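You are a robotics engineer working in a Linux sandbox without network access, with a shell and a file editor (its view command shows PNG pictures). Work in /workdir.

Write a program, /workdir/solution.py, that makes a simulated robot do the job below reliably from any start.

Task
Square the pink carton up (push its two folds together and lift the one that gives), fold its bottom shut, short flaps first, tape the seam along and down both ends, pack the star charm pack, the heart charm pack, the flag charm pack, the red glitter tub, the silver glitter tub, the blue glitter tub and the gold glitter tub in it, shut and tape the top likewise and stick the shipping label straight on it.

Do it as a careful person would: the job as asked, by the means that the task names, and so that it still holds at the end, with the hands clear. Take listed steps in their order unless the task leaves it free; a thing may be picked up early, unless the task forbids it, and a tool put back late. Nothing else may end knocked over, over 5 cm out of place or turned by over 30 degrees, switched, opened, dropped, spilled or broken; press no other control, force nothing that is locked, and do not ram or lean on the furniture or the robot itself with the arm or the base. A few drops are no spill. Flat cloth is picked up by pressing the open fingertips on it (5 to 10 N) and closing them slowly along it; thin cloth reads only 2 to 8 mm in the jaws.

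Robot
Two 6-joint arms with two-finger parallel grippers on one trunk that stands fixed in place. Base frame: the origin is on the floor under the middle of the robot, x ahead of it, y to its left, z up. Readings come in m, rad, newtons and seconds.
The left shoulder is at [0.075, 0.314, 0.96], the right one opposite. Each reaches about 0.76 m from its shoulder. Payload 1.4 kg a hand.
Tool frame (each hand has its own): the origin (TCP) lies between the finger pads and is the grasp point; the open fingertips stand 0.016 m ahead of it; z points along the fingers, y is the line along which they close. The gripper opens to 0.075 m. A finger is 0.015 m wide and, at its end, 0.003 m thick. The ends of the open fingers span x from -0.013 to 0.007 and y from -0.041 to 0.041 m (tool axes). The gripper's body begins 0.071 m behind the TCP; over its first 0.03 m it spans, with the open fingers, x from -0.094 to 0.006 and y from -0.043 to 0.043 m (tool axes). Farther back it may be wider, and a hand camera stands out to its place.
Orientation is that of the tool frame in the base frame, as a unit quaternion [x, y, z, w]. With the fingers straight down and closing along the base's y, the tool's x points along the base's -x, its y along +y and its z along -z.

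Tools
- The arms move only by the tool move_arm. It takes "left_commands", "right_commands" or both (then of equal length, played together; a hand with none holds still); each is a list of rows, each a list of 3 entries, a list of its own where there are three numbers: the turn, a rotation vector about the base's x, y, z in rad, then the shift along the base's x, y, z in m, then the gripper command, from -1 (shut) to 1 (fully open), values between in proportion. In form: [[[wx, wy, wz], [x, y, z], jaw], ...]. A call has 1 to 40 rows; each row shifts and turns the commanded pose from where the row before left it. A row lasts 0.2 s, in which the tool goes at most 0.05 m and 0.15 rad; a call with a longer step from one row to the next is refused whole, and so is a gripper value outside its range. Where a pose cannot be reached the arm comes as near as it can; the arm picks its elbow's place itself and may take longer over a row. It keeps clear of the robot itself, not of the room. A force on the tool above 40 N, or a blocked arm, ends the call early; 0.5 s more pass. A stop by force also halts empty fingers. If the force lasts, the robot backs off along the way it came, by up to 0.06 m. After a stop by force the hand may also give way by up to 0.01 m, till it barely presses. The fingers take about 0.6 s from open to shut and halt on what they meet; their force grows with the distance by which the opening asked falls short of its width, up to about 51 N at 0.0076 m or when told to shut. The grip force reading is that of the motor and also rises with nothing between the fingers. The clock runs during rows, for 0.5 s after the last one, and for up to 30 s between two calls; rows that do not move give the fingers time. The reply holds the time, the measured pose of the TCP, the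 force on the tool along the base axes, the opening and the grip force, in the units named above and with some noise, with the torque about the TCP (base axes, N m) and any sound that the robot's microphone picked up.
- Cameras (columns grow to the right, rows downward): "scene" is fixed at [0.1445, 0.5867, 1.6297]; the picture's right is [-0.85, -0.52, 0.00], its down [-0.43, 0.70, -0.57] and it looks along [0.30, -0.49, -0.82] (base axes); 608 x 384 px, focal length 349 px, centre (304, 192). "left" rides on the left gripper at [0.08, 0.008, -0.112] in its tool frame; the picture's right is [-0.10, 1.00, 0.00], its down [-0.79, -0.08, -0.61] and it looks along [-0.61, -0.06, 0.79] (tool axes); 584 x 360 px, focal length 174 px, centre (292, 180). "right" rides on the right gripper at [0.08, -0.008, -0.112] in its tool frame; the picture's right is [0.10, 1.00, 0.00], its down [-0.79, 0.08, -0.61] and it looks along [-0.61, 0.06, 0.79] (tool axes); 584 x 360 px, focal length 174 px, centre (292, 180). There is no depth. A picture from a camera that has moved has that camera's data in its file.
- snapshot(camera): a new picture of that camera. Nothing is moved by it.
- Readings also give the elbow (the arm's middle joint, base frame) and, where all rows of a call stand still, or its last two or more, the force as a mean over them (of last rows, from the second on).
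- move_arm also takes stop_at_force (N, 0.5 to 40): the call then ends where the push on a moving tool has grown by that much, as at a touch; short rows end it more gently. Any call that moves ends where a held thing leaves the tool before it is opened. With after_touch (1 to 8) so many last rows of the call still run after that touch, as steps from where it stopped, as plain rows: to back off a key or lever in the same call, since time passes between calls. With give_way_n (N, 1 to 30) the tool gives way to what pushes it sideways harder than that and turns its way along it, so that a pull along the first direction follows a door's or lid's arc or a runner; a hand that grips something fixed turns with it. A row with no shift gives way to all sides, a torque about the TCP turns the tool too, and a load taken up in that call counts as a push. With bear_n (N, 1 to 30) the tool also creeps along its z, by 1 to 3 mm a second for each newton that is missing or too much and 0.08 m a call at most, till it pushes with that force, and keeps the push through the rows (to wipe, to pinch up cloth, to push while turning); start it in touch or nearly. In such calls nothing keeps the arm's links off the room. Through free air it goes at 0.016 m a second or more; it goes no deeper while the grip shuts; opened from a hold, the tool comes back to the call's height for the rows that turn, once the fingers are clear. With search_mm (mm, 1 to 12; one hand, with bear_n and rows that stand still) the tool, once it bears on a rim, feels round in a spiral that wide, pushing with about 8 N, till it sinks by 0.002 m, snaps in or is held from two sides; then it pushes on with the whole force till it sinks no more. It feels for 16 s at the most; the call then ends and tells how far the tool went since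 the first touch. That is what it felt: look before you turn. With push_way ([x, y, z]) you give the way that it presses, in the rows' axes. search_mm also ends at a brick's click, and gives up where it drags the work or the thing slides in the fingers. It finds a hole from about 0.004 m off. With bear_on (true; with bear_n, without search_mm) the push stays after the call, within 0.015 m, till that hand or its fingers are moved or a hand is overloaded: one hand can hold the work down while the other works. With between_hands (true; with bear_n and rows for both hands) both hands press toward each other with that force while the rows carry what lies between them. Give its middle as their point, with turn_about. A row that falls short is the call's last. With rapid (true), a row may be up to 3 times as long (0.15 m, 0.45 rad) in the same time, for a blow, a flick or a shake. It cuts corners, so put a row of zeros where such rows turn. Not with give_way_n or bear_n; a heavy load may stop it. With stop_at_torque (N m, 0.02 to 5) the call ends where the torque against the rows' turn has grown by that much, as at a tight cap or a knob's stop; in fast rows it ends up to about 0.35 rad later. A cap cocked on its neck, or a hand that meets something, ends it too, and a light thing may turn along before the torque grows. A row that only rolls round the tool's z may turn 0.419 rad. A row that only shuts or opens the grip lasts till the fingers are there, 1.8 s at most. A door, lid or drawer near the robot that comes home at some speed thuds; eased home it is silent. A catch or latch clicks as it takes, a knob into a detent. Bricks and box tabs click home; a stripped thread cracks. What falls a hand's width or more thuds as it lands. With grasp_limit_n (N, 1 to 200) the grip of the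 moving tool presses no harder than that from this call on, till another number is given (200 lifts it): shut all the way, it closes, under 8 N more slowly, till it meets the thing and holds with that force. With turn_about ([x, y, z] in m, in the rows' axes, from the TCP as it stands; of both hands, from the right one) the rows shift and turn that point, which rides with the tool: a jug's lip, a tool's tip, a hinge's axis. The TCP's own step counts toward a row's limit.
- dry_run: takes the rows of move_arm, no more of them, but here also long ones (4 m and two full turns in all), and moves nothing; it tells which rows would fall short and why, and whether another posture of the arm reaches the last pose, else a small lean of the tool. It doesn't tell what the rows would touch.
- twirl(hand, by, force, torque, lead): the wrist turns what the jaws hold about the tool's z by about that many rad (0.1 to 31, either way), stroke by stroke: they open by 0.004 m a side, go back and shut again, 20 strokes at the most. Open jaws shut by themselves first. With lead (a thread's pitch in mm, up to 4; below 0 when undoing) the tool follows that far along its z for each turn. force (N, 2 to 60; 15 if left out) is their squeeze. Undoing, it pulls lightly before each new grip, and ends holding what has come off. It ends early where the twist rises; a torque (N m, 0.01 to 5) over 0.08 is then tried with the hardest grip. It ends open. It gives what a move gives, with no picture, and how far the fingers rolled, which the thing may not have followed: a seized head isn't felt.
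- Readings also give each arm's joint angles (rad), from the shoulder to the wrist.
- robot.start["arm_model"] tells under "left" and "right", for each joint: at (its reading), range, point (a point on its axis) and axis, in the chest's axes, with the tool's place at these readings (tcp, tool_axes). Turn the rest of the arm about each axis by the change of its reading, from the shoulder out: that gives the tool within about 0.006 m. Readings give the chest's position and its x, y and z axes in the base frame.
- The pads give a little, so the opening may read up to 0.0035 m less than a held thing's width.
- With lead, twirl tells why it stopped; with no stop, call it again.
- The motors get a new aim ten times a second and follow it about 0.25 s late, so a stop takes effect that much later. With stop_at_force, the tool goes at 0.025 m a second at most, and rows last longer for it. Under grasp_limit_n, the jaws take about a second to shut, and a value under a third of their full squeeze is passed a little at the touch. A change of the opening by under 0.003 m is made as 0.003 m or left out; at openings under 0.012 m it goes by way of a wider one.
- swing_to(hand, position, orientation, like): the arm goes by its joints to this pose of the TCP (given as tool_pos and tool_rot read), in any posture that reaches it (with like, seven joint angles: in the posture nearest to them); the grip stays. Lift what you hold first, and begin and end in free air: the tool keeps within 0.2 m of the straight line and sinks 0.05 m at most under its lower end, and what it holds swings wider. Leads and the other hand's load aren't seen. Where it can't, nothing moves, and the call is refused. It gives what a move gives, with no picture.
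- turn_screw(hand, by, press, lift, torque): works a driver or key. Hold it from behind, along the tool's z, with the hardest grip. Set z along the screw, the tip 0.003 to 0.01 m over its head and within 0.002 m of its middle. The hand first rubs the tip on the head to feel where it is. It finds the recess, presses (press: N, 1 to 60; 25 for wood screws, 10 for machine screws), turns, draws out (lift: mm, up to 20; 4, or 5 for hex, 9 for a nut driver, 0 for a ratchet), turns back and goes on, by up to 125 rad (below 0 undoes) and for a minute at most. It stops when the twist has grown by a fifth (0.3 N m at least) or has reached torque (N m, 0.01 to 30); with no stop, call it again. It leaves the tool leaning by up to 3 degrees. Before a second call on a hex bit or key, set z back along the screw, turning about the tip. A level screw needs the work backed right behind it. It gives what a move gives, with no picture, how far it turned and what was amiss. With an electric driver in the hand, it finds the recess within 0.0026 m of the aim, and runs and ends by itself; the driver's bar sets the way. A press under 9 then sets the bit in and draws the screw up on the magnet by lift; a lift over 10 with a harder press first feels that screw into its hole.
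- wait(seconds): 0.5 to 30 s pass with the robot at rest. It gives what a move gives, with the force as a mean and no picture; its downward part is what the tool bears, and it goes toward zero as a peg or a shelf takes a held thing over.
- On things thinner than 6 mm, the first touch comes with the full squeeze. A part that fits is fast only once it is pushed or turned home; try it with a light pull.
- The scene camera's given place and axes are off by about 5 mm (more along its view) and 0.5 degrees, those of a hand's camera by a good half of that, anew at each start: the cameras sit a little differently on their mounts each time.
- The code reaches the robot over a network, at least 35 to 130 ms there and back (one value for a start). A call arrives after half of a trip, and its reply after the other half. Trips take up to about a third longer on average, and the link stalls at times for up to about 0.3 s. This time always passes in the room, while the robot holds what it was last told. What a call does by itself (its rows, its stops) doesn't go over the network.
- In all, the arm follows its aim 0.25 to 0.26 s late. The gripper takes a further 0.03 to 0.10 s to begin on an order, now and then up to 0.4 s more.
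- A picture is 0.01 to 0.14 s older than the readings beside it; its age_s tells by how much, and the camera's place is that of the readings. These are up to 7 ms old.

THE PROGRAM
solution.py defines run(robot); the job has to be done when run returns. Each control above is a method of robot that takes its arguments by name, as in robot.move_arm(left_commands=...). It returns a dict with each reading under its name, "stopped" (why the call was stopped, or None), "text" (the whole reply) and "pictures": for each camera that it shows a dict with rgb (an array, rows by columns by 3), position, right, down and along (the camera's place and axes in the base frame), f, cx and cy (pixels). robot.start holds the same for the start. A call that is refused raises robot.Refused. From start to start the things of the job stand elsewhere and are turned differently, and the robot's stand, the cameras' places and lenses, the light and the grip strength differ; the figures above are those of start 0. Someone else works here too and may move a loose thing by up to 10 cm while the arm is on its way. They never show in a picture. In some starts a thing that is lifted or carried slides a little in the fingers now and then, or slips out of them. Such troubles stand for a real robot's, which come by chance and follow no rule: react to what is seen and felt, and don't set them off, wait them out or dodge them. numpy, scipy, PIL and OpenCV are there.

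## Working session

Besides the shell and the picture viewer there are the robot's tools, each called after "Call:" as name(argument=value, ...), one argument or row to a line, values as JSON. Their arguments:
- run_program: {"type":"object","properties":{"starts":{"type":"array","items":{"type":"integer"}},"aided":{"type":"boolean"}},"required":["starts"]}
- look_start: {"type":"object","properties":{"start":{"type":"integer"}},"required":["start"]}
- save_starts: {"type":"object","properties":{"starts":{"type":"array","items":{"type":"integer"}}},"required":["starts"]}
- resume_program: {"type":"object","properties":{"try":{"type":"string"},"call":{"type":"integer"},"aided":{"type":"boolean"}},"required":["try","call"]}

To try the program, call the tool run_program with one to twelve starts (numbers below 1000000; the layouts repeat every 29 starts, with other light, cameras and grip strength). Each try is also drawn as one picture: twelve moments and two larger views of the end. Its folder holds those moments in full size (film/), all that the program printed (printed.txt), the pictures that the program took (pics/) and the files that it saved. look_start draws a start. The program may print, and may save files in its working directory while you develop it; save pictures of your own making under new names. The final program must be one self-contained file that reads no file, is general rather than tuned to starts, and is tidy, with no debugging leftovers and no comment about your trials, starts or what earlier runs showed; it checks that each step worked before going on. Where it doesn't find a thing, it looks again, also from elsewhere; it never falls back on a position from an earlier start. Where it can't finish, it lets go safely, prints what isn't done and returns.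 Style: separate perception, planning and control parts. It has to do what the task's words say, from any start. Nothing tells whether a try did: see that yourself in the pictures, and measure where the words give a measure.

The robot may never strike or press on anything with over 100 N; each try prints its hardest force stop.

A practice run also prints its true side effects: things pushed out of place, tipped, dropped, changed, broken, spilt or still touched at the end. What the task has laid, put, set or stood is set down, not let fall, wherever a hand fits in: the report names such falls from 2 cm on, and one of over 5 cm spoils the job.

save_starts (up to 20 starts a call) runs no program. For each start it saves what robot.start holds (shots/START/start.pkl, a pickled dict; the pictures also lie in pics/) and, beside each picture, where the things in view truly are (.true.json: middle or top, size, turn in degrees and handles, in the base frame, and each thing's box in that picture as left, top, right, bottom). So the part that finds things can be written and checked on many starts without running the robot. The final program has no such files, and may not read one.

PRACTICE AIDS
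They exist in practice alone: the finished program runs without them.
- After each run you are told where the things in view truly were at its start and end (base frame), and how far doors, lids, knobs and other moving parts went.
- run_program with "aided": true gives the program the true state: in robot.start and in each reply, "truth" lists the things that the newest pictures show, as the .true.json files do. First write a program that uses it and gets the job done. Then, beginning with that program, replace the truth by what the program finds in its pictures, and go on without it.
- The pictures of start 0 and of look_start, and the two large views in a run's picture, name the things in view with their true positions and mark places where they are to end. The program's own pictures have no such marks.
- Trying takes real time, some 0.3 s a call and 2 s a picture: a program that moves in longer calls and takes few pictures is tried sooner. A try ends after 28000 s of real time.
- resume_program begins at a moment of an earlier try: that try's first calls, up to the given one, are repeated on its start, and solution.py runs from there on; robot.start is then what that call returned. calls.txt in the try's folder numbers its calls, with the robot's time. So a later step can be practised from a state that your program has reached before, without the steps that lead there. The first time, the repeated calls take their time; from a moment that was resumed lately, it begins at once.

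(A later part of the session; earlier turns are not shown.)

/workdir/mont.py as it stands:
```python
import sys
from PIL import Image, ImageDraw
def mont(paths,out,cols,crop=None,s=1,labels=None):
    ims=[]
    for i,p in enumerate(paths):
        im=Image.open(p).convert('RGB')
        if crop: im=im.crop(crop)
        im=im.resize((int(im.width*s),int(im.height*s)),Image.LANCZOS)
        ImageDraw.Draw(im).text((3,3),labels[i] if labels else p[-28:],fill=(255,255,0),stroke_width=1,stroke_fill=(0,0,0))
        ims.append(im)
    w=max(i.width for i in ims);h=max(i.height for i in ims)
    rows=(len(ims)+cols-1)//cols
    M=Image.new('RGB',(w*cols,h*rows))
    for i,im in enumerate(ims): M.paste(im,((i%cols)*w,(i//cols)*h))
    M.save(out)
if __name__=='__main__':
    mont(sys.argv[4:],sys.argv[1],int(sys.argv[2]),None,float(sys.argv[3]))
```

View /workdir/v/a.png

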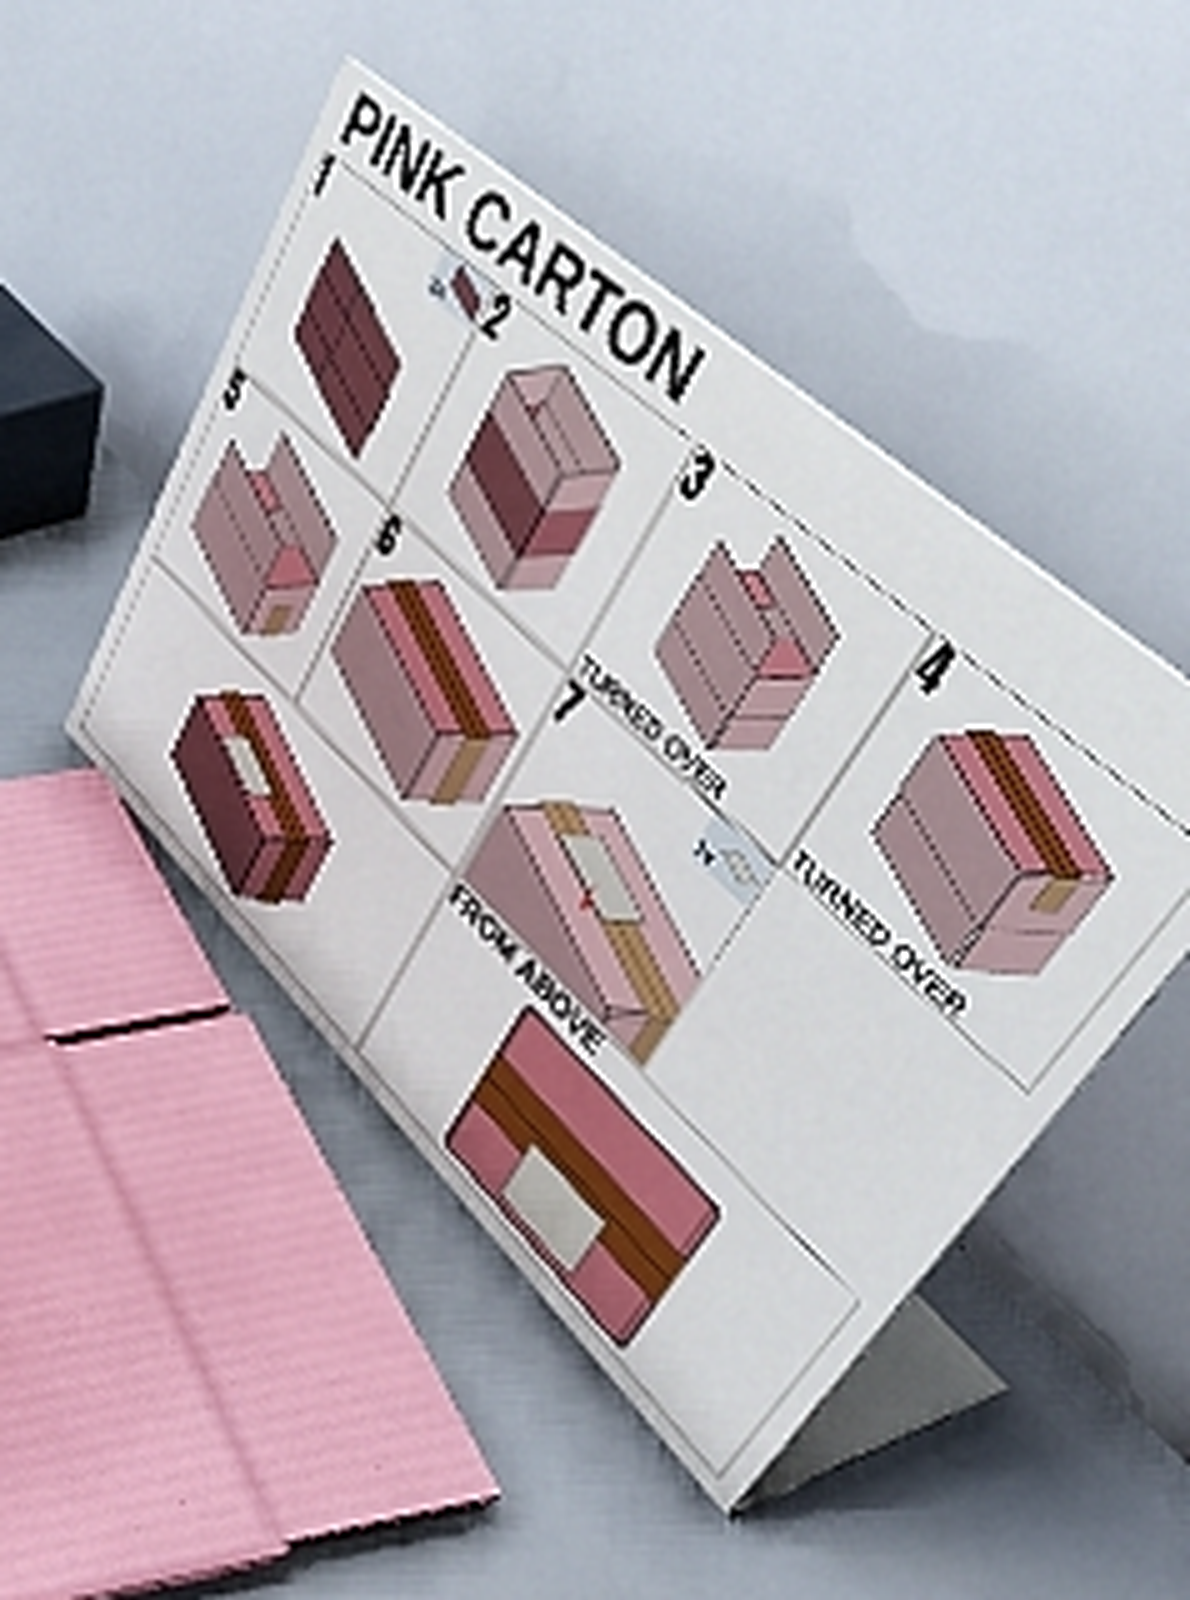

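View /workdir/v/b.png

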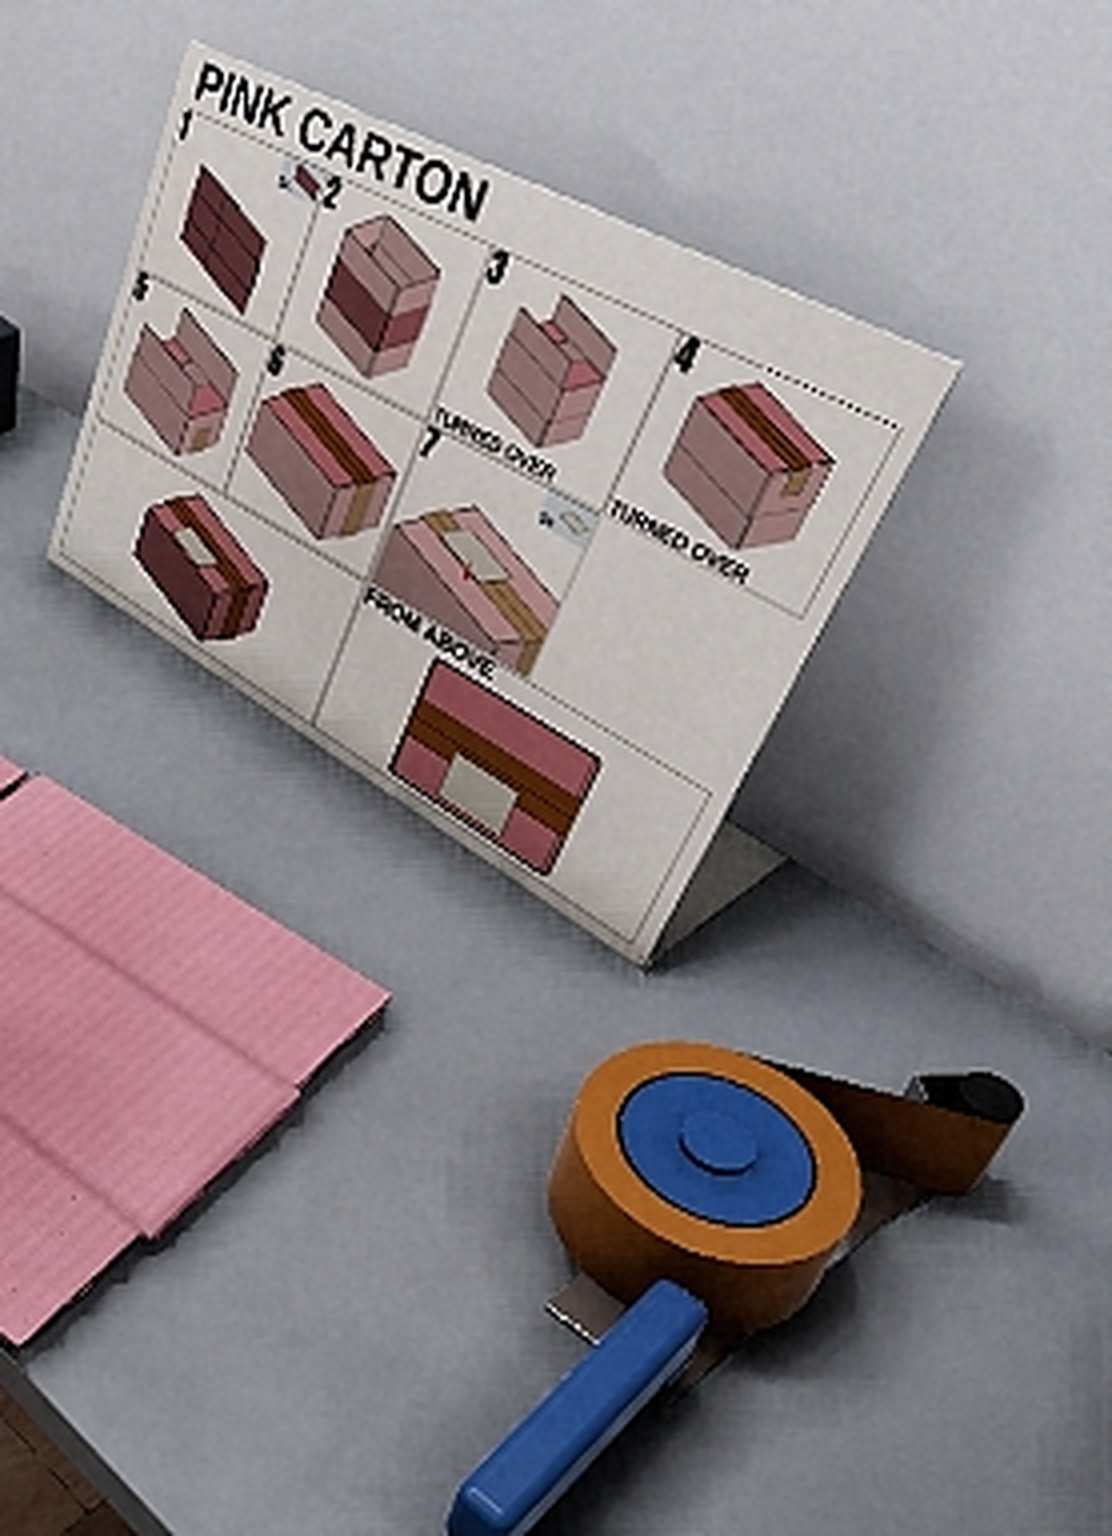

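```bash
cd /workdir; cat > solution.py <<'E'
import os, sys, time
import numpy as np
def run(robot):
    print(os.getcwd(), os.path.exists('/workdir/mont.py'))
    print([a for a in dir(robot) if not a.startswith('_')])
    print(robot.start.keys())
    t=time.time()
    r=robot.move_arm(right_commands=[[[0,0,0],[0.0,-0.04,0.01],1]]*10, left_commands=[[[0,0,0],[0.0,-0.02,0.01],1]]*10)
    print('wall',time.time()-t); print(r['text']); print(r.keys(), list(r['pictures'].keys()))
    t=time.time()
    r=robot.snapshot(camera='right')
    print('wall',time.time()-t); print(r['text']); print(r.keys(), list(r['pictures'].keys()))
    print(r.get('truth'))
    t=time.time()
    r=robot.wait(seconds=10)
    print('wall',time.time()-t); print(r['text']); print(r.keys(), list(r['pictures'].keys()))
    r=robot.dry_run(right_commands=[[[0,0,0],[0.6,0,0],1]])
    print(r['text'])
E
```

```text
(no output)
```

Call:
run_program(
  starts=[0],
  aided=true,
)

```text
start 0: the program ran to its end; ended at 12 s after 4 calls; force stops 0; side effects: none; picture: runs/003_start0/film.png
truly, at the start (base frame, m): pink carton middle [0.515, -0.09, 0.742], turned -95.0 degrees; star charm pack middle [0.421, 0.162, 0.753], turned 93.0 degrees; pink carton inside top [0.47, -0.086, 0.818], turned -95.0 degrees; heart charm pack middle [0.429, 0.275, 0.753], turned 112.0 degrees; flag charm pack middle [0.509, 0.08, 0.753], turned -77.0 degrees; red glitter tub middle [0.516, 0.288, 0.758], turned 105.0 degrees; silver glitter tub middle [0.386, 0.087, 0.758], turned -147.0 degrees; blue glitter tub middle [0.54, 0.2, 0.758], turned -71.0 degrees; gold glitter tub middle [0.627, 0.279, 0.758], turned 29.0 degrees; shipping label middle [0.621, 0.141, 0.815], turned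 -70.0 degrees; pink carton left bottom flap middle [0.433, -0.048, 0.748], turned to 0.0 degrees (shut 90.0, open 0.0); pink carton front bottom flap middle [0.426, -0.083, 0.742], turned to 0.0 degrees (shut 90.0, open 0.0); pink carton back bottom flap middle [0.414, -0.232, 0.751], turned to 0.0 degrees (shut 90.0, open 0.0); ball of twine middle [0.45, 0.4, 0.775], turned 40.0 degrees; pink carton left wall middle [0.518, -0.055, 0.748], turned to 2.0 degrees (shut 90.0, open 0.0); pink carton back wall middle [0.503, -0.239, 0.751], turned to 178.0 degrees (shut 90.0, open 0.0)
truly, at the end (base frame, m): pink carton middle [0.515, -0.09, 0.742], turned -95.0 degrees; star charm pack middle [0.421, 0.162, 0.753], turned 93.0 degrees; pink carton inside top [0.47, -0.086, 0.818], turned -95.0 degrees; heart charm pack middle [0.429, 0.275, 0.753], turned 112.0 degrees; flag charm pack middle [0.509, 0.08, 0.753], turned -77.0 degrees; red glitter tub middle [0.516, 0.288, 0.758], turned 105.0 degrees; silver glitter tub middle [0.386, 0.087, 0.758], turned -147.0 degrees; blue glitter tub middle [0.54, 0.2, 0.758], turned -71.0 degrees; gold glitter tub middle [0.627, 0.279, 0.758], turned 29.0 degrees; shipping label middle [0.621, 0.141, 0.815], turned -70.0 degrees; pink carton back bottom flap middle [0.414, -0.232, 0.751], turned to 0.0 degrees (shut 90.0, open 0.0); ball of twine middle [0.45, 0.4, 0.775], turned 40.0 degrees; pink carton front bottom flap middle [0.426, -0.083, 0.742], turned to 0.0 degrees (shut 90.0, open 0.0); pink carton back wall middle [0.503, -0.239, 0.751], turned to 178.0 degrees (shut 90.0, open 0.0); pink carton left bottom flap middle [0.433, -0.048, 0.748], turned to 0.0 degrees (shut 90.0, open 0.0); blue tape gun middle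 [0.471, -0.424, 0.769], turned 11.0 degrees
truly, parts that move: pink carton left bottom flap turns from 90 (shut) to 0 (open) degrees: 0 at the start, 0 to 0 on the way, 0 at the end; pink carton front bottom flap turns from 90 (shut) to 0 (open) degrees: 0 at the start, 0 to 0 on the way, 0 at the end; pink carton back bottom flap turns from 90 (shut) to 0 (open) degrees: 0 at the start, 0 to 0 on the way, 0 at the end; pink carton left wall turns from 90 (shut) to 0 (open) degrees: 2 at the start, 2 to 2 on the way, 2 at the end; pink carton back wall turns from 90 (shut) to 0 (open) degrees: 178 at the start, 178 to 178 on the way, 178 at the end
 'moves': 'turns', 'axis': [-0.08, -1.0, 0.0], 'pivot': [0.452, -0.235, 0.751], 'now': 0.0, 'shut_open': [90.0, 0.0]}, {'name': 'ball of twine', 'centre': [0.45, 0.4, 0.775], 'size': [0.073, 0.073, 0.07], 'yaw': 40.0, 'tilt': 0, 'foot_top_z': [0.74, 0.81]}, {'name': 'pink carton front bottom flap', 'centre': [0.426, -0.083, 0.742], 'handles': [[0.399, -0.045, 0.742]], 'moves': 'turns', 'axis': [0.08, 1.0, 0.0], 'pivot': [0.464, -0.086, 0.742], 'now': 0.0, 'shut_open': [90.0, 0.0]}, {'name': 'pink carton back wall', 'centre': [0.503, -0.239, 0.751], 'moves': 'turns', 'axis': [-1.0, 0.08, 0.0], 'pivot': [0.494, -0.349, 0.749], 'now': 178.0, 'shut_open': [90.0, 0.0]}, {'name': 'pink carton left bottom flap', 'centre': [0.433, -0.048, 0.748], 'handles': [[0.401, -0.069, 0.749]], 'moves': 'turns', 'axis': [-0.08, -1.0, 0.03], 'pivot': [0.471, -0.051, 0.748], 'now': 0.0, 'shut_open': [90.0, 0.0]}, {'name': 'blue tape gun', 'centre': [0.471, -0.424, 0.769], 'size': [0.307, 0.125, 0.058], 'yaw': 11.0, 'tilt': 0, 'foot_top_z': [0.74, 0.798], 'handles': [[0.382, -0.458, 0.769]]}]
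wall 17.10448122024536
time: 12.1
left_tool_pos: [0.2285, 0.4312, 1.034]
left_tool_rot: [-0.001, 1.0, 0.004, 0.0]
left_contact_force: [1.3, 1.7, -0.5]
left_mean force: [0.33, 0.53, -1.11]
left_ft_torque: [-0.03, 0.0, -0.06]
left_width: 0.075
left_finger_force: 0.1
left_joint angles: [-0.548, -0.072, 0.0, 1.679, 1.529, 1.578, -0.546]
left_elbow: [0.061, 0.301, 1.2232]
right_tool_pos: [0.2696, -0.2151, 1.0177]
right_tool_rot: [0.0, 1.0, -0.003, 0.006]
right_contact_force: [2.3, 0.8, 0.9]
right_mean force: [2.52, 1.2, 1.07]
right_ft_torque: [-0.03, -0.06, -0.05]
right_width: 0.075
right_finger_force: 0.3
right_joint angles: [0.33, -0.017, 0.0, 1.691, 1.459, 1.581, 0.33]
right_elbow: [0.074, -0.2949, 1.2238]
chest position: [0.0001, 0.0002, 0.96]
chest axes: [[1.0, 0.0, 0.0], [0.0, 1.0, 0.0], [0.0, 0.0, 1.0]]
dict_keys(['stopped', 'text', 'time', 'left_tool_pos', 'left_tool_rot', 'left_contact_force', 'left_mean force', 'left_ft_torque', 'left_width', 'left_finger_force', 'left_joint angles', 'left_elbow', 'right_tool_pos', 'right_tool_rot', 'right_contact_force', 'right_mean force', 'right_ft_torque', 'right_width', 'right_finger_force', 'right_joint angles', 'right_elbow', 'chest position', 'chest axes', 'truth', 'pictures']) []
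right hand would fall short: row 1 (row 1: joint 4 at its end (1 is at the shoulder); short by 0.499 m and 0.0 rad; no clear posture reaches the last pose from here)
```

```bash
cd /workdir; ls -R runs | head -50; cut -c1-260 runs/003_start0/printed.txt | head -70; cat runs/003_start0/calls.txt
```

```text
runs:
003_start0

runs/003_start0:
calls.txt
film
film.png
pics
printed.txt
solution.py

runs/003_start0/film:
00_0s.png
01_0s.png
02_0s.png
03_12s.png
04_12s.png
05_12s.png
06_12s.png
07_12s.png
08_12s.png
09_12s.png
10_12s.png
11_12s.png

runs/003_start0/pics:
000_left.json
000_left.png
000_right.json
000_right.png
000_scene.json
000_scene.png
002_right.json
002_right.png
/workdir/runs/003_start0 True
['Refused', 'start']
dict_keys(['stopped', 'text', 'time', 'left_tool_pos', 'left_tool_rot', 'left_contact_force', 'left_ft_torque', 'left_width', 'left_finger_force', 'left_joint angles', 'left_elbow', 'right_tool_pos', 'right_tool_rot', 'right_contact_force', 'right_ft_torque', 
wall 3.2625904083251953
time: 1.4
left_tool_pos: [0.2286, 0.4312, 1.0334]
left_tool_rot: [0.002, 1.0, 0.004, 0.0]
left_contact_force: [-0.5, 0.4, -2.7]
left_ft_torque: [0.02, -0.07, -0.06]
left_width: 0.075
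left_finger_force: 0.1
left_joint angles: [-0.548, -0.07, 0.0, 1.681, 1.527, 1.578, -0.552]
left_elbow: [0.061, 0.301, 1.2232]
left hand out of reach, approached as far as the arm can: row 4 (row 4: joint 4 at its end (1 is at the shoulder); short by 0.016 m and 0.0 rad)
right_tool_pos: [0.2712, -0.2122, 1.018]
right_tool_rot: [0.01, 1.0, -0.003, 0.01]
right_contact_force: [3.1, 1.3, 2.3]
right_ft_torque: [0.0, -0.01, -0.01]
right_width: 0.075
right_finger_force: 0.0
right_joint angles: [0.335, -0.016, 0.0, 1.686, 1.456, 1.583, 0.354]
right_elbow: [0.075, -0.2949, 1.2239]
left joints allow a turn about the tool's z of: [0.524, -1.92]
right joints allow a turn about the tool's z of: [1.745, -2.618]
chest position: [0.0001, 0.0002, 0.96]
chest axes: [[1.0, 0.0, 0.0], [0.0, 1.0, 0.0], [0.0, 0.0, 1.0]]
dict_keys(['stopped', 'text', 'time', 'left_tool_pos', 'left_tool_rot', 'left_contact_force', 'left_ft_torque', 'left_width', 'left_finger_force', 'left_joint angles', 'left_elbow', 'left hand out of reach, approached as far as the arm can', 'right_tool_pos', 
wall 1.098912239074707
taken
dict_keys(['stopped', 'text', 'taken', 'truth', 'pictures']) ['right']
[{'name': 'pink carton', 'centre': [0.515, -0.09, 0.742], 'size': [0.22, 0.101, 0.004], 'yaw': -95.0, 'tilt': 0, 'foot_top_z': [0.74, 0.743]}, {'name': 'star charm pack', 'centre': [0.421, 0.162, 0.753], 'size': [0.05, 0.05, 0.026], 'yaw': 93.0, 'tilt': 0, 'fo
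wall 17.10448122024536
time: 12.1
left_tool_pos: [0.2285, 0.4312, 1.034]
left_tool_rot: [-0.001, 1.0, 0.004, 0.0]
left_contact_force: [1.3, 1.7, -0.5]
left_mean force: [0.33, 0.53, -1.11]
left_ft_torque: [-0.03, 0.0, -0.06]
left_width: 0.075
left_finger_force: 0.1
left_joint angles: [-0.548, -0.072, 0.0, 1.679, 1.529, 1.578, -0.546]
left_elbow: [0.061, 0.301, 1.2232]
right_tool_pos: [0.2696, -0.2151, 1.0177]
right_tool_rot: [0.0, 1.0, -0.003, 0.006]
right_contact_force: [2.3, 0.8, 0.9]
right_mean force: [2.52, 1.2, 1.07]
right_ft_torque: [-0.03, -0.06, -0.05]
right_width: 0.075
right_finger_force: 0.3
right_joint angles: [0.33, -0.017, 0.0, 1.691, 1.459, 1.581, 0.33]
right_elbow: [0.074, -0.2949, 1.2238]
chest position: [0.0001, 0.0002, 0.96]
chest axes: [[1.0, 0.0, 0.0], [0.0, 1.0, 0.0], [0.0, 0.0, 1.0]]
dict_keys(['stopped', 'text', 'time', 'left_tool_pos', 'left_tool_rot', 'left_contact_force', 'left_mean force', 'left_ft_torque', 'left_width', 'left_finger_force', 'left_joint angles', 'left_elbow', 'right_tool_pos', 'right_tool_rot', 'right_contact_force', 
right hand would fall short: row 1 (row 1: joint 4 at its end (1 is at the shoulder); short by 0.499 m and 0.0 rad; no clear posture reaches the last pose from here)
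1 1.4 s move_arm
2 1.5 s snapshot
3 12.1 s wait
4 12.2 s dry_run
```

```bash
cd /workdir; python3 - <<'E'
import pickle,numpy as np
from scipy.spatial.transform import Rotation as Rot
np.set_printoptions(precision=4,suppress=True)
for s in (0,5,9):
  d=pickle.load(open(f'shots/{s}/start.pkl','rb'))
  for h in ('left','right'):
    m=d['arm_model'][h]
    idx=[0,1,3,4,5,6]
    P=np.array(m['point'])[idx];A=np.array(m['axis'])[idx];q=np.array(m['at'])[idx]
    A/=np.linalg.norm(A,axis=1)[:,None]
    tcp=np.array(m['tcp']);R=np.array(m['tool_axes']).T
    ref=np.array([0,0,np.pi/2,0,np.pi/2,0])
    for i in range(5,-1,-1):
        r=Rot.from_rotvec(A[i]*(ref[i]-q[i])).as_matrix()
        tcp=r@(tcp-P[i])+P[i];R=r@R
        for j in range(i+1,6):
            P[j]=r@(P[j]-P[i])+P[i];A[j]=r@A[j]
    print(s,h);print(np.c_[P,A]);print(tcp,R.ravel())
    print(np.array(m['range'])[idx].ravel())
E
```

```text
0 left
[[ 0.06    0.3    -0.0409  0.      0.     -1.    ]
 [ 0.08    0.3     0.      0.      1.      0.    ]
 [ 0.08    0.3     0.264   0.      1.     -0.    ]
 [ 0.325   0.2999  0.324   0.      1.      0.    ]
 [ 0.399   0.3     0.3635 -0.      0.      1.    ]
 [ 0.4343  0.3     0.3239 -1.     -0.0001  0.    ]]
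[0.5654 0.3001 0.28  ] [-0.     -0.0001  1.      0.      1.      0.0001 -1.     -0.     -0.    ]
[-2.5831  3.0194 -1.5359  2.0595  0.0349  3.0543 -1.5359  1.5359  0.0349
  3.1067 -2.0595  2.0595]
0 right
[[ 0.06   -0.3    -0.0409  0.      0.      1.    ]
 [ 0.08   -0.3     0.      0.0001  1.      0.    ]
 [ 0.0799 -0.3     0.264   0.0001  1.      0.    ]
 [ 0.325  -0.2999  0.324   0.0001  1.      0.    ]
 [ 0.3989 -0.3     0.3635  0.0001 -0.     -1.    ]
 [ 0.4343 -0.3     0.3241  1.     -0.     -0.    ]]
[ 0.5653 -0.3001  0.28  ] [-0.      0.0001  1.     -0.      1.     -0.     -1.     -0.     -0.    ]
[-2.5831  3.0194 -1.5359  2.0595  0.0349  3.0543 -1.5359  1.5359  0.0349
  3.1067 -2.0595  2.0595]
5 left
[[ 0.06    0.3    -0.0409  0.      0.     -1.    ]
 [ 0.08    0.3     0.     -0.0001  1.      0.    ]
 [ 0.0801  0.3     0.264  -0.0001  1.      0.    ]
 [ 0.325   0.2999  0.324  -0.0001  1.     -0.    ]
 [ 0.399   0.3001  0.3636 -0.0001 -0.      1.    ]
 [ 0.4343  0.3     0.324  -1.      0.     -0.    ]]
[0.5654 0.3    0.2801] [ 0.0001 -0.      1.      0.0001  1.     -0.     -1.      0.0001  0.    ]
[-2.5831  3.0194 -1.5359  2.0595  0.0349  3.0543 -1.5359  1.5359  0.0349
  3.1067 -2.0595  2.0595]
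5 right
[[ 0.06   -0.3    -0.0409  0.      0.      1.    ]
 [ 0.08   -0.3     0.     -0.0001  1.      0.    ]
 [ 0.08   -0.3     0.264  -0.0001  1.     -0.    ]
 [ 0.325  -0.2999  0.324  -0.0001  1.     -0.    ]
 [ 0.399  -0.2999  0.3635 -0.0001 -0.     -1.    ]
 [ 0.4344 -0.3     0.324   1.      0.     -0.0001]]
[ 0.5654 -0.3     0.2799] [-0.0001  0.      1.      0.      1.      0.     -1.      0.     -0.0001]
[-2.5831  3.0194 -1.5359  2.0595  0.0349  3.0543 -1.5359  1.5359  0.0349
  3.1067 -2.0595  2.0595]
9 left
[[ 0.06    0.3    -0.0409  0.      0.     -1.    ]
 [ 0.08    0.3     0.      0.      1.      0.    ]
 [ 0.08    0.3     0.264   0.      1.     -0.    ]
 [ 0.325   0.3     0.324   0.      1.      0.    ]
 [ 0.399   0.2999  0.3635  0.0001 -0.      1.    ]
 [ 0.4343  0.2999  0.324  -1.      0.0001  0.0001]]
[0.5653 0.3    0.28  ] [-0.0001  0.0001  1.      0.0001  1.     -0.0001 -1.      0.0001 -0.0001]
[-2.5831  3.0194 -1.5359  2.0595  0.0349  3.0543 -1.5359  1.5359  0.0349
  3.1067 -2.0595  2.0595]
9 right
[[ 0.06   -0.3    -0.0409  0.      0.      1.    ]
 [ 0.08   -0.3     0.     -0.      1.      0.    ]
 [ 0.08   -0.3     0.264  -0.      1.      0.    ]
 [ 0.3251 -0.3     0.324  -0.      1.      0.    ]
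 [ 0.3991 -0.3     0.3635 -0.0001  0.0001 -1.    ]
 [ 0.4344 -0.3     0.3239  1.      0.0001 -0.0001]]
[ 0.5653 -0.3     0.2798] [-0.0001 -0.0001  1.     -0.      1.      0.0001 -1.     -0.     -0.0001]
[-2.5831  3.0194 -1.5359  2.0595  0.0349  3.0543 -1.5359  1.5359  0.0349
  3.1067 -2.0595  2.0595]
```

```bash
cd /workdir; mkdir -p src; cat > src/kin.py <<'E'
import numpy as np
from scipy.spatial.transform import Rotation

HANDS = ("left", "right")
SIDE = {"left": 1.0, "right": -1.0}
X, Y, Z = np.eye(3)
DOWN = np.diag([-1.0, 1.0, -1.0])
TABLE = 0.74


def vec(*values):
    return np.array(values, float)


def unit(v):
    return np.asarray(v, float) / np.linalg.norm(v)


def rot(axis, angle):
    return Rotation.from_rotvec(np.asarray(axis, float) * angle).as_matrix()


def rotvec(R):
    return Rotation.from_matrix(R).as_rotvec()


def wrap(angle, period=2 * np.pi):
    return (angle + period / 2) % period - period / 2


def frame(p=(0, 0, 0), R=None):
    T = np.eye(4)
    T[:3, 3] = p
    if R is not None:
        T[:3, :3] = R
    return T


def inv(T):
    return frame(-T[:3, :3].T @ T[:3, 3], T[:3, :3].T)


def apply(T, points):
    return np.asarray(points, float) @ T[:3, :3].T + T[:3, 3]


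def shifted(T, shift):
    return frame(T[:3, 3] + shift, T[:3, :3])


def axes(z, x=None, y=None):
    """The orientation with its z exactly and its x or y as nearly as given."""
    z = unit(z)
    if x is None:
        x = np.cross(y, z)
    x = unit(np.asarray(x, float) - np.dot(x, z) * z)
    return np.column_stack([x, np.cross(z, x), z])


def blend(A, B, s):
    turn = rotvec(B[:3, :3] @ A[:3, :3].T)
    return frame(A[:3, 3] + s * (B[:3, 3] - A[:3, 3]), rot(turn, s) @ A[:3, :3])


def gap(A, B):
    """Distance and angle between two poses."""
    return np.linalg.norm(B[:3, 3] - A[:3, 3]), np.linalg.norm(rotvec(B[:3, :3] @ A[:3, :3].T))


class Arm:
    """Closed-form kinematics of one arm; joint values as the robot reads them, without the fixed third."""

    LOW = vec(-2.583, -1.536, 0.035, -1.536, 0.035, -2.059)
    HIGH = vec(3.019, 2.059, 3.054, 1.536, 3.107, 2.059)
    UPPER, FORE, FORE_TILT = 0.264, np.hypot(0.245, 0.06), np.arctan2(0.06, 0.245)
    WRIST, TCP = 0.074, vec(0.044, 0.0, 0.1663)
    AHEAD = np.array([[0.0, 0, 1], [0, 1, 0], [-1, 0, 0]])

    def __init__(self, hand):
        self.sign = -SIDE[hand]
        self.base = vec(0.06, 0.3 * SIDE[hand], 0.96)

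    def links(self, q):
        """Shoulder, elbow, wrist pitch and wrist centre points, and the tool's pose."""
        R = rot(Z, self.sign * q[0])
        shoulder = self.base + R @ (0.02 * X)
        R = R @ rot(Y, q[1])
        elbow = shoulder + R @ (self.UPPER * Z)
        R = R @ rot(Y, q[2] - np.pi / 2)
        pitch = elbow + R @ vec(0.245, 0, 0.06)
        R = R @ rot(Y, q[3])
        centre = pitch + R @ (self.WRIST * X)
        R = R @ rot(Z, -self.sign * (q[4] - np.pi / 2)) @ rot(X, self.sign * q[5]) @ self.AHEAD
        return shoulder, elbow, pitch, centre, frame(centre + R @ self.TCP, R)

    def pose(self, q):
        return self.links(q)[-1]

    def solve(self, T):
        """Joint values for a pose and the least room (rad) they have to their ends; negative if out of reach."""
        R = T[:3, :3]
        w = T[:3, 3] - R @ self.TCP - self.base
        heading = np.arctan2(w[1], w[0])
        M = rot(Z, -heading) @ R @ self.AHEAD.T
        pitch = np.arctan2(-M[2, 0], M[0, 0])
        yaw = np.arcsin(np.clip(M[1, 0], -1, 1))
        roll = np.arctan2(-M[1, 2], M[1, 1])
        if pitch < -np.pi / 2:
            pitch += 2 * np.pi
        r = np.hypot(w[0], w[1]) - 0.02 - self.WRIST * np.cos(pitch)
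        h = w[2] + self.WRIST * np.sin(pitch)
        span = np.hypot(r, h)
        cosine = (span ** 2 - self.UPPER ** 2 - self.FORE ** 2) / (2 * self.UPPER * self.FORE)
        bend = np.arccos(np.clip(cosine, -1, 1))
        q2 = np.arctan2(r, h) - np.arctan2(self.FORE * np.sin(bend), self.UPPER + self.FORE * np.cos(bend))
        q3 = bend + self.FORE_TILT
        q = vec(self.sign * heading, q2, q3, pitch - q2 - q3 + np.pi / 2,
                np.pi / 2 - self.sign * yaw, self.sign * roll)
        room = min((q - self.LOW).min(), (self.HIGH - q).min(), bend - 0.1)
        return q, (room if cosine < 1 else -0.1 - (cosine - 1))


ARMS = {hand: Arm(hand) for hand in HANDS}
E
cat > src/ctl.py <<'E'
from kin import *


class Rig:
    """The two arms, moved by absolute poses; keeps track of what is commanded."""

    def __init__(self, robot):
        self.robot = robot
        self.now = robot.start
        self.aim = {h: self.pose(h) for h in HANDS}
        self.jaw = {h: float(np.clip(self.width(h) / 0.0375 - 1, -1, 1)) for h in HANDS}

    def pose(self, hand):
        return frame(self.now[hand + "_tool_pos"], Rotation.from_quat(self.now[hand + "_tool_rot"]).as_matrix())

    def joints(self, hand):
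        return np.delete(np.array(self.now[hand + "_joint angles"], float), 2)

    def width(self, hand):
        return self.now[hand + "_width"]

    def force(self, hand):
        return np.array(self.now.get(hand + "_mean force", self.now[hand + "_contact_force"]), float)

    def play(self, paths, **options):
        """Runs equally long lists of (pose, jaw), one row each; False if the robot ended them early."""
        count = len(next(iter(paths.values())))
        for first in range(0, count, 40):
            rows = {}
            for hand, path in paths.items():
                rows[hand + "_commands"] = []
                for T, jaw in path[first:first + 40]:
                    aim = self.aim[hand]
                    rows[hand + "_commands"].append([rotvec(T[:3, :3] @ aim[:3, :3].T).tolist(),
                                                     (T[:3, 3] - aim[:3, 3]).tolist(), float(jaw)])
                    self.aim[hand], self.jaw[hand] = T, jaw
            self.now = self.robot.move_arm(**rows, **options)
            if self.now["stopped"] or any("out of reach" in key for key in self.now):
                print('STOP', self.now["stopped"], [(k, v) for k, v in self.now.items() if "out of reach" in k])
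                for hand in paths:
                    self.aim[hand] = self.pose(hand)
                return False
        return True

    def rows(self, start, jaw, legs, speed, turn):
        """Rows along straight legs; a leg is a pose, a jaw value or both."""
        rows = []
        for leg in legs:
            goal, goal_jaw = leg if isinstance(leg, tuple) else (leg, jaw) if np.ndim(leg) else (start, leg)
            distance, angle = gap(start, goal)
            steps = max(1, int(np.ceil(max(distance / (0.2 * speed), angle / (0.2 * turn)) - 1e-9)))
            rows += [(blend(start, goal, (i + 1) / steps), goal_jaw) for i in range(steps)]
            start, jaw = goal, goal_jaw
        return rows

    def move(self, speed=0.24, turn=0.72, hold=0, **arguments):
        legs = {h: arguments.pop(h) for h in HANDS if h in arguments}
        paths = {h: self.rows(self.aim[h], self.jaw[h], v if isinstance(v, list) else [v], speed, turn)
                 for h, v in legs.items()}
        count = max(len(p) for p in paths.values()) + hold
        return self.play({h: p + [p[-1]] * (count - len(p)) for h, p in paths.items()}, **arguments)

    def wait(self, seconds):
        self.now = self.robot.wait(seconds=seconds)

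    def look(self, camera):
        reply = self.robot.snapshot(camera=camera)
        self.shot = reply
        return reply["pictures"][camera]
E
cat > src/dev.py <<'E'
import pickle, time, os
from ctl import *
np.set_printoptions(precision=4, suppress=True, linewidth=200)
D=np.pi/180
class Dev(Rig):
    n=0
    def __init__(self, robot):
        super().__init__(robot)
        self.truth={}
        self.t0=time.time()
        self.note(robot.start)
    def note(self, reply):
        for t in reply.get('truth') or []: self.truth[t['name']]=t
    def look(self, camera, tag=''):
        p=super().look(camera)
        self.note(self.shot)
        Dev.n+=1
        d=dict(p); d.update(camera=camera,tag=tag,truth=self.shot.get('truth'),now={k:v for k,v in self.now.items() if k not in('pictures','truth','text')})
        pickle.dump(d,open(f's{Dev.n:03d}_{camera}_{tag}.pkl','wb'))
        return p
    def show(self, tag='', hands=HANDS):
        s=f"[{self.now['time']:.1f}|{time.time()-self.t0:.0f}] {tag}"
        for h in hands:
            P=self.pose(h);A=self.aim[h]
            s+=f"\n   {h[0]} p{P[:3,3]} e{np.round((P[:3,3]-A[:3,3])*1e3,1)} r{np.round(rotvec(P[:3,:3]@A[:3,:3].T)/D,1)} F{np.round(self.force(h),1)} w{self.width(h)} q{np.round(self.joints(h),2)}"
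        ex={k:v for k,v in self.now.items() if not k.startswith(('left_','right_','chest','time','text','truth','pictures','stopped','left joints','right joints'))}
        if ex: s+='\n   '+str(ex)
        print(s,flush=True)
    def tell(self, word='carton'):
        for t in self.shot.get('truth') or []:
            if word in t['name']: print('   T',t['name'].replace('pink carton',''),{k:v for k,v in t.items() if k in('centre','top','now','yaw','tilt')})
def cam_pose(hand, at, eye_dir, dist, up):
    """tool pose whose camera looks at `at` along eye_dir from dist; picture-down roughly along up"""
    s=SIDE[hand]
    C=frame([0.08,0.008*s,-0.112],axes([-0.61,-0.06*s,0.79],x=[-0.10*s,1,0]))
    W=frame(np.asarray(at)-unit(eye_dir)*dist,axes(eye_dir,y=up))
    return W@inv(C)
E
python3 - <<'E'
import sys; sys.path.insert(0,'src')
from dev import *
for s in (0,5):
  d=pickle.load(open(f'shots/{s}/start.pkl','rb'))
  for h in HANDS:
    q=np.delete(d[h+'_joint angles'],2); T=ARMS[h].pose(q)
    print(T[:3,3]-d[h+'_tool_pos'],Rotation.from_matrix(T[:3,:3]).as_quat(),d[h+'_tool_rot'],ARMS[h].solve(T)[0]-q)
rng=np.random.default_rng(0)
bad=0
for i in range(1000):
    q=rng.uniform([-1,-.3,.5,-1.4,.2,-2],[1,1.5,2.2,1.4,2.9,2])
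    for h in HANDS:
        q2,room=ARMS[h].solve(ARMS[h].pose(q))
        bad+=np.abs(q2-q).max()>1e-6
print(bad)
E
```

```text
[0.     0.0003 0.0001] [-0.005   1.      0.0053 -0.001 ] [-0.005, 1.0, 0.005, -0.002] [ 0. -0.  0. -0.  0.  0.]
[ 0.0002 -0.0004 -0.0004] [-0.0035  1.     -0.001   0.0042] [-0.003, 1.0, 0.0, 0.004] [-0.  0.  0. -0.  0.  0.]
[-0.0001  0.      0.0001] [-0.0045  1.      0.0039 -0.0025] [-0.004, 1.0, 0.003, -0.002] [ 0. -0.  0. -0.  0.  0.]
[ 0.      0.0001 -0.0005] [-0.005   1.     -0.0003  0.0046] [-0.005, 1.0, 0.0, 0.004] [ 0. -0.  0.  0.  0.  0.]
52
```

```bash
cd /workdir; cat > solution.py <<'E'
import sys; sys.path.insert(0,'/workdir/src')
from dev import *
def tool(p,yaw=0,pitch=0,roll=0,spin=0):
    return frame(p,rot(Z,yaw*D)@rot(Y,-pitch*D)@rot(X,roll*D)@DOWN@rot(Z,spin*D))
VR=[tool([0.36,-0.44,0.95],0,15),tool([0.50,-0.42,0.93],0,10),tool([0.62,-0.42,0.90],0,15),tool([0.64,-0.42,0.83],0,15),
    tool([0.60,-0.36,0.85],70,0,-10),tool([0.58,-0.45,0.85],-70,0,10),tool([0.47,-0.47,0.85],-70,0,0),tool([0.45,-0.38,0.85],70,0,0)]
VL=[tool([0.40,0.25,0.97],-10,15),tool([0.55,0.16,0.93],-15,20),tool([0.60,0.14,0.87],-15,25),tool([0.55,0.1,0.87],-15,40),
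    tool([0.55,0.0,0.95],-30,50),tool([0.45,0.1,0.95],-30,20),tool([0.40,0.25,0.95],0,0),tool([0.35,0.3,0.95],0,0)]
def run(robot):
    g=Dev(robot)
    for i,(a,b) in enumerate(zip(VL,VR)):
        g.move(left=a,right=b,hold=1); g.show(str(i))
        g.look('right'); g.look('left')
    g.look('scene')
if __name__=='__main__':
    for a,b in zip(VL,VR): print(ARMS['left'].solve(a),ARMS['right'].solve(b))
E
python3 solution.py
```

```text
(array([ 0.146 ,  0.1974,  1.6348,  1.0476,  1.5634, -0.0276]), np.float64(0.4883576225020654)) (array([-0.4373,  0.1609,  1.756 ,  0.9866,  1.461 , -0.4242]), np.float64(0.5493849007847869))
(array([0.2788, 0.856 , 0.8044, 1.1321, 1.5766, 0.016 ]), np.float64(0.4038893201876892)) (array([-0.2582,  0.7866,  0.9135,  1.2727,  1.5264, -0.2544]), np.float64(0.26334995802818817))
(array([0.2896, 1.0565, 0.6889, 0.96  , 1.5825, 0.0252]), np.float64(0.348743778338757)) (array([-0.2113,  1.2393,  0.2402,  1.4059,  1.5165, -0.2043]), np.float64(-0.4885978082389081))
(array([0.4076, 0.6247, 1.5576, 0.2664, 1.6643, 0.112 ]), np.float64(1.2173891532964263)) (array([-0.2042,  1.3682,  0.2402,  1.2766,  1.5183, -0.1974]), np.float64(-0.49179760228593394))
(array([0.5547, 0.6026, 1.3648, 0.3017, 1.5947, 0.02  ]), np.float64(1.0246580388410509)) (array([-0.0166,  1.1918,  0.5037,  1.281 ,  1.6275, -1.243 ]), np.float64(0.1634950796344585))
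(array([ 0.472 ,  0.4944,  1.3226,  0.976 ,  1.5532, -0.0485]), np.float64(0.5600431264582334)) (array([-0.3772,  1.3295,  0.2402,  1.4408,  1.4552,  0.8521]), np.float64(-0.22453875020491246))
(array([0.1295, 0.4512, 1.3887, 1.3017, 1.5708, 0.1295]), np.float64(0.2342582482106308)) (array([-0.4614,  0.8893,  1.0649,  1.1874,  1.5708,  0.7603]), np.float64(0.3485917974974173))
(array([-0.    ,  0.2414,  1.673 ,  1.2272,  1.5708,  0.    ]), np.float64(0.3088183415850019)) (array([-0.0951,  0.6047,  1.5579,  0.979 ,  1.5708, -1.3169]), np.float64(0.5570398186623569))
```

```bash
cd /workdir; sed -i 's/tool(\[0.62,-0.42,0.90\],0,15),tool(\[0.64,-0.42,0.83\],0,15)/tool([0.61,-0.42,0.88],0,25),tool([0.62,-0.42,0.83],0,25)/; s/tool(\[0.58,-0.45,0.85\],-70,0,10)/tool([0.58,-0.45,0.85],-70,0,-15)/; s/tool(\[0.60,-0.36,0.85\],70,0,-10)/tool([0.58,-0.36,0.85],70,0,0)/' solution.py; python3 solution.py | awk '{print $NF}'
```

```text
np.float64(0.5493849007847869))
np.float64(0.26334995802818817))
np.float64(0.2695232913214458))
np.float64(0.33989257435401843))
np.float64(-0.2207716543595283))
np.float64(-0.8927866676673074))
np.float64(0.3485917974974173))
np.float64(0.5570398186623569))
```

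```bash
cd /workdir; sed -i 's/tool(\[0.58,-0.45,0.85\],-70,0,-15)/tool([0.58,-0.45,0.85],-70,0,20)/; s/tool(\[0.58,-0.36,0.85\],70,0,0)/tool([0.59,-0.36,0.85],70,0,-20)/' solution.py; python3 solution.py | awk '{print $NF}'
```

```text
np.float64(0.5493849007847869))
np.float64(0.26334995802818817))
np.float64(0.2695232913214458))
np.float64(0.33989257435401843))
np.float64(0.7522373108295484))
np.float64(0.38856421868170365))
np.float64(0.3485917974974173))
np.float64(0.5570398186623569))
```

Call:
run_program(
  starts=[0],
  aided=true,
)

```text
start 0: the program ran to its end; ended at 19 s after 25 calls; force stops 1, the hardest at 40 N; side effects: none; picture: runs/004_start0/film.png
truly, at the start (base frame, m): pink carton middle [0.515, -0.09, 0.742], turned -95.0 degrees; star charm pack middle [0.421, 0.162, 0.753], turned 93.0 degrees; pink carton inside top [0.47, -0.086, 0.818], turned -95.0 degrees; heart charm pack middle [0.429, 0.275, 0.753], turned 112.0 degrees; flag charm pack middle [0.509, 0.08, 0.753], turned -77.0 degrees; red glitter tub middle [0.516, 0.288, 0.758], turned 105.0 degrees; silver glitter tub middle [0.386, 0.087, 0.758], turned -147.0 degrees; blue glitter tub middle [0.54, 0.2, 0.758], turned -71.0 degrees; gold glitter tub middle [0.627, 0.279, 0.758], turned 29.0 degrees; shipping label middle [0.621, 0.141, 0.815], turned -70.0 degrees; pink carton left bottom flap middle [0.433, -0.048, 0.748], turned to 0.0 degrees (shut 90.0, open 0.0); pink carton front bottom flap middle [0.426, -0.083, 0.742], turned to 0.0 degrees (shut 90.0, open 0.0); pink carton back bottom flap middle [0.414, -0.232, 0.751], turned to 0.0 degrees (shut 90.0, open 0.0); ball of twine middle [0.45, 0.4, 0.775], turned 40.0 degrees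; pink carton left wall middle [0.518, -0.055, 0.748], turned to 2.0 degrees (shut 90.0, open 0.0); pink carton back wall middle [0.503, -0.239, 0.751], turned to 178.0 degrees (shut 90.0, open 0.0)
truly, at the end (base frame, m): pink carton middle [0.515, -0.09, 0.742], turned -95.0 degrees; star charm pack middle [0.421, 0.162, 0.753], turned 93.0 degrees; pink carton inside top [0.47, -0.086, 0.818], turned -95.0 degrees; heart charm pack middle [0.429, 0.275, 0.753], turned 112.0 degrees; flag charm pack middle [0.509, 0.08, 0.753], turned -77.0 degrees; red glitter tub middle [0.516, 0.288, 0.758], turned 105.0 degrees; silver glitter tub middle [0.386, 0.087, 0.758], turned -147.0 degrees; blue glitter tub middle [0.54, 0.2, 0.758], turned -71.0 degrees; gold glitter tub middle [0.627, 0.279, 0.758], turned 29.0 degrees; shipping label middle [0.621, 0.141, 0.815], turned -70.0 degrees; blue tape gun middle [0.471, -0.424, 0.769], turned 11.0 degrees; pink carton right bottom flap middle [0.415, -0.267, 0.744], turned to -0.0 degrees (shut 90.0, open 0.0); pink carton back wall middle [0.503, -0.239, 0.751], turned to 178.0 degrees (shut 90.0, open 0.0); pink carton back bottom flap middle [0.414, -0.232, 0.751], turned to 0.0 degrees (shut 90.0, open 0.0); pink carton right top flap middle [0.585, -0.281, 0.744], turned to -0.0 degrees (shut 90.0, open 0.0); pink carton back top flap middle [0.591, -0.246, 0.751], turned to 0.0 degrees (shut 90.0, open 0.0)
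truly, parts that move: pink carton left bottom flap turns from 90 (shut) to 0 (open) degrees: 0 at the start, 0 to 0 on the way, 0 at the end; pink carton front bottom flap turns from 90 (shut) to 0 (open) degrees: 0 at the start, 0 to 0 on the way, 0 at the end; pink carton back bottom flap turns from 90 (shut) to 0 (open) degrees: 0 at the start, 0 to 0 on the way, 0 at the end; pink carton left wall turns from 90 (shut) to 0 (open) degrees: 2 at the start, 2 to 2 on the way, 2 at the end; pink carton back wall turns from 90 (shut) to 0 (open) degrees: 178 at the start, 178 to 178 on the way, 178 at the end; pink carton right bottom flap turns from 90 (shut) to 0 (open) degrees: -0 at the start, -0 to -0 on the way, -0 at the end; pink carton back top flap turns from 90 (shut) to 0 (open) degrees: 0 at the start, 0 to 0 on the way, 0 at the end; pink carton left top flap turns from 90 (shut) to 0 (open) degrees: 0 at the start, 0 to 0 on the way, 0 at the end
.4 -0.8] F[-3.6  2.4 -1. ] w0.075 q[-0.45  0.16  1.76  0.99  1.47 -0.42]
[4.5|12] 1
   l p[0.5521 0.1605 0.9316] e[2.1 0.5 1.6] r[-0.5 -0.5 -0.5] F[-9.6  3.6 -2.8] w0.075 q[0.27 0.85 0.81 1.12 1.57 0.01]
   r p[ 0.5001 -0.4187  0.9312] e[0.1 1.3 1.2] r[ 0.3 -0.9  0.6] F[-7.2  1.4 -1.9] w0.075 q[-0.26  0.76  0.95  1.25  1.52 -0.26]
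[6.1|17] 2
   l p[0.5966 0.1401 0.8702] e[-3.4  0.1  0.2] r[ 0.   0.6 -0.6] F[ 4.  -0.5  1. ] w0.075 q[0.29 1.04 0.71 0.96 1.58 0.02]
   r p[ 0.6056 -0.4216  0.8793] e[-4.4 -1.6 -0.7] r[-0.8  0.8  0.3] F[-8.9  1.5 -0.1] w0.075 q[-0.23  1.06  0.64  1.02  1.49 -0.22]
[7.5|22] 3
   l p[0.5444 0.1012 0.8652] e[-5.6  1.2 -4.8] r[ 0.6  1.6 -1. ] F[ 5.9 -1.9 -0.2] w0.075 q[0.41 0.63 1.56 0.29 1.65 0.1 ]
   r p[ 0.6182 -0.4208  0.8304] e[-1.8 -0.8  0.4] r[-0.7  0.4  0.3] F[-4.2  1.   0.5] w0.075 q[-0.22  1.14  0.68  0.9   1.49 -0.21]
[10.3|30] 4
   l p[ 0.5505 -0.0001  0.952 ] e[ 0.5 -0.1  2. ] r[-0.3 -0.2  0.6] F[ 0.7 -0.8 -1.2] w0.075 q[0.56 0.6  1.36 0.3  1.6  0.03]
   r p[ 0.587  -0.3582  0.8449] e[-3.   1.8 -5.1] r[ 0.9  0.8 -0.3] F[ 7.1  0.6 -0.7] w0.075 q[ 0.    0.87  1.16  0.79  1.67 -1.23]
STOP None [('right hand out of reach, approached as far as the arm can', "row 12 (row 12: the arm can't take that pose from this posture; short by 0.003 m and 0.07 rad)")]
[13.5|37] 5
   l p[0.4489 0.0989 0.9488] e[0. 0. 0.] r[0. 0. 0.] F[ 3.3 -2.1  0.5] w0.075 q[ 0.48  0.49  1.34  0.96  1.56 -0.03]
   r p[ 0.5901 -0.4219  0.8559] e[0. 0. 0.] r[0. 0. 0.] F[-24.4   7.1  11.1] w0.0748 q[-0.26  1.25  0.34  1.26  1.48  0.06]
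   {'right hand out of reach, approached as far as the arm can': "row 12 (row 12: the arm can't take that pose from this posture; short by 0.003 m and 0.07 rad)"}
STOP stopped in row 1 (right hand): the force on the tool passed its limit at 40 N (the readings are from after the stop); the commanded pose is now the measured one []
[15.5|44] 6
   l p[0.4485 0.0992 0.9483] e[0. 0. 0.] r[0. 0. 0.] F[ 0.1  0.  -0.4] w0.075 q[ 0.48  0.49  1.34  0.97  1.56 -0.03]
   r p[ 0.5656 -0.4146  0.8227] e[0. 0. 0.] r[0. 0. 0.] F[ 6.8 -2.5 -1.4] w0.075 q[-0.26  1.26  0.46  1.26  1.49  0.07]
   {'stops so far': '1, the hardest at 40 N'}
[18.7|51] 7
   l p[0.3527 0.2973 0.9503] e[ 2.7 -2.7  0.3] r[-0.1 -0.5  0.1] F[ 4.2 -0.3  1. ] w0.075 q[0.01 0.24 1.67 1.22 1.57 0.01]
   r p[ 0.4479 -0.3789  0.8454] e[-2.1  1.1 -4.6] r[ 0.2  0.4 -0.9] F[ 4.6 -1.  -1.2] w0.075 q[-0.09  0.61  1.57  0.97  1.57 -1.3 ]
   {'stops so far': '1, the hardest at 40 N'}
```

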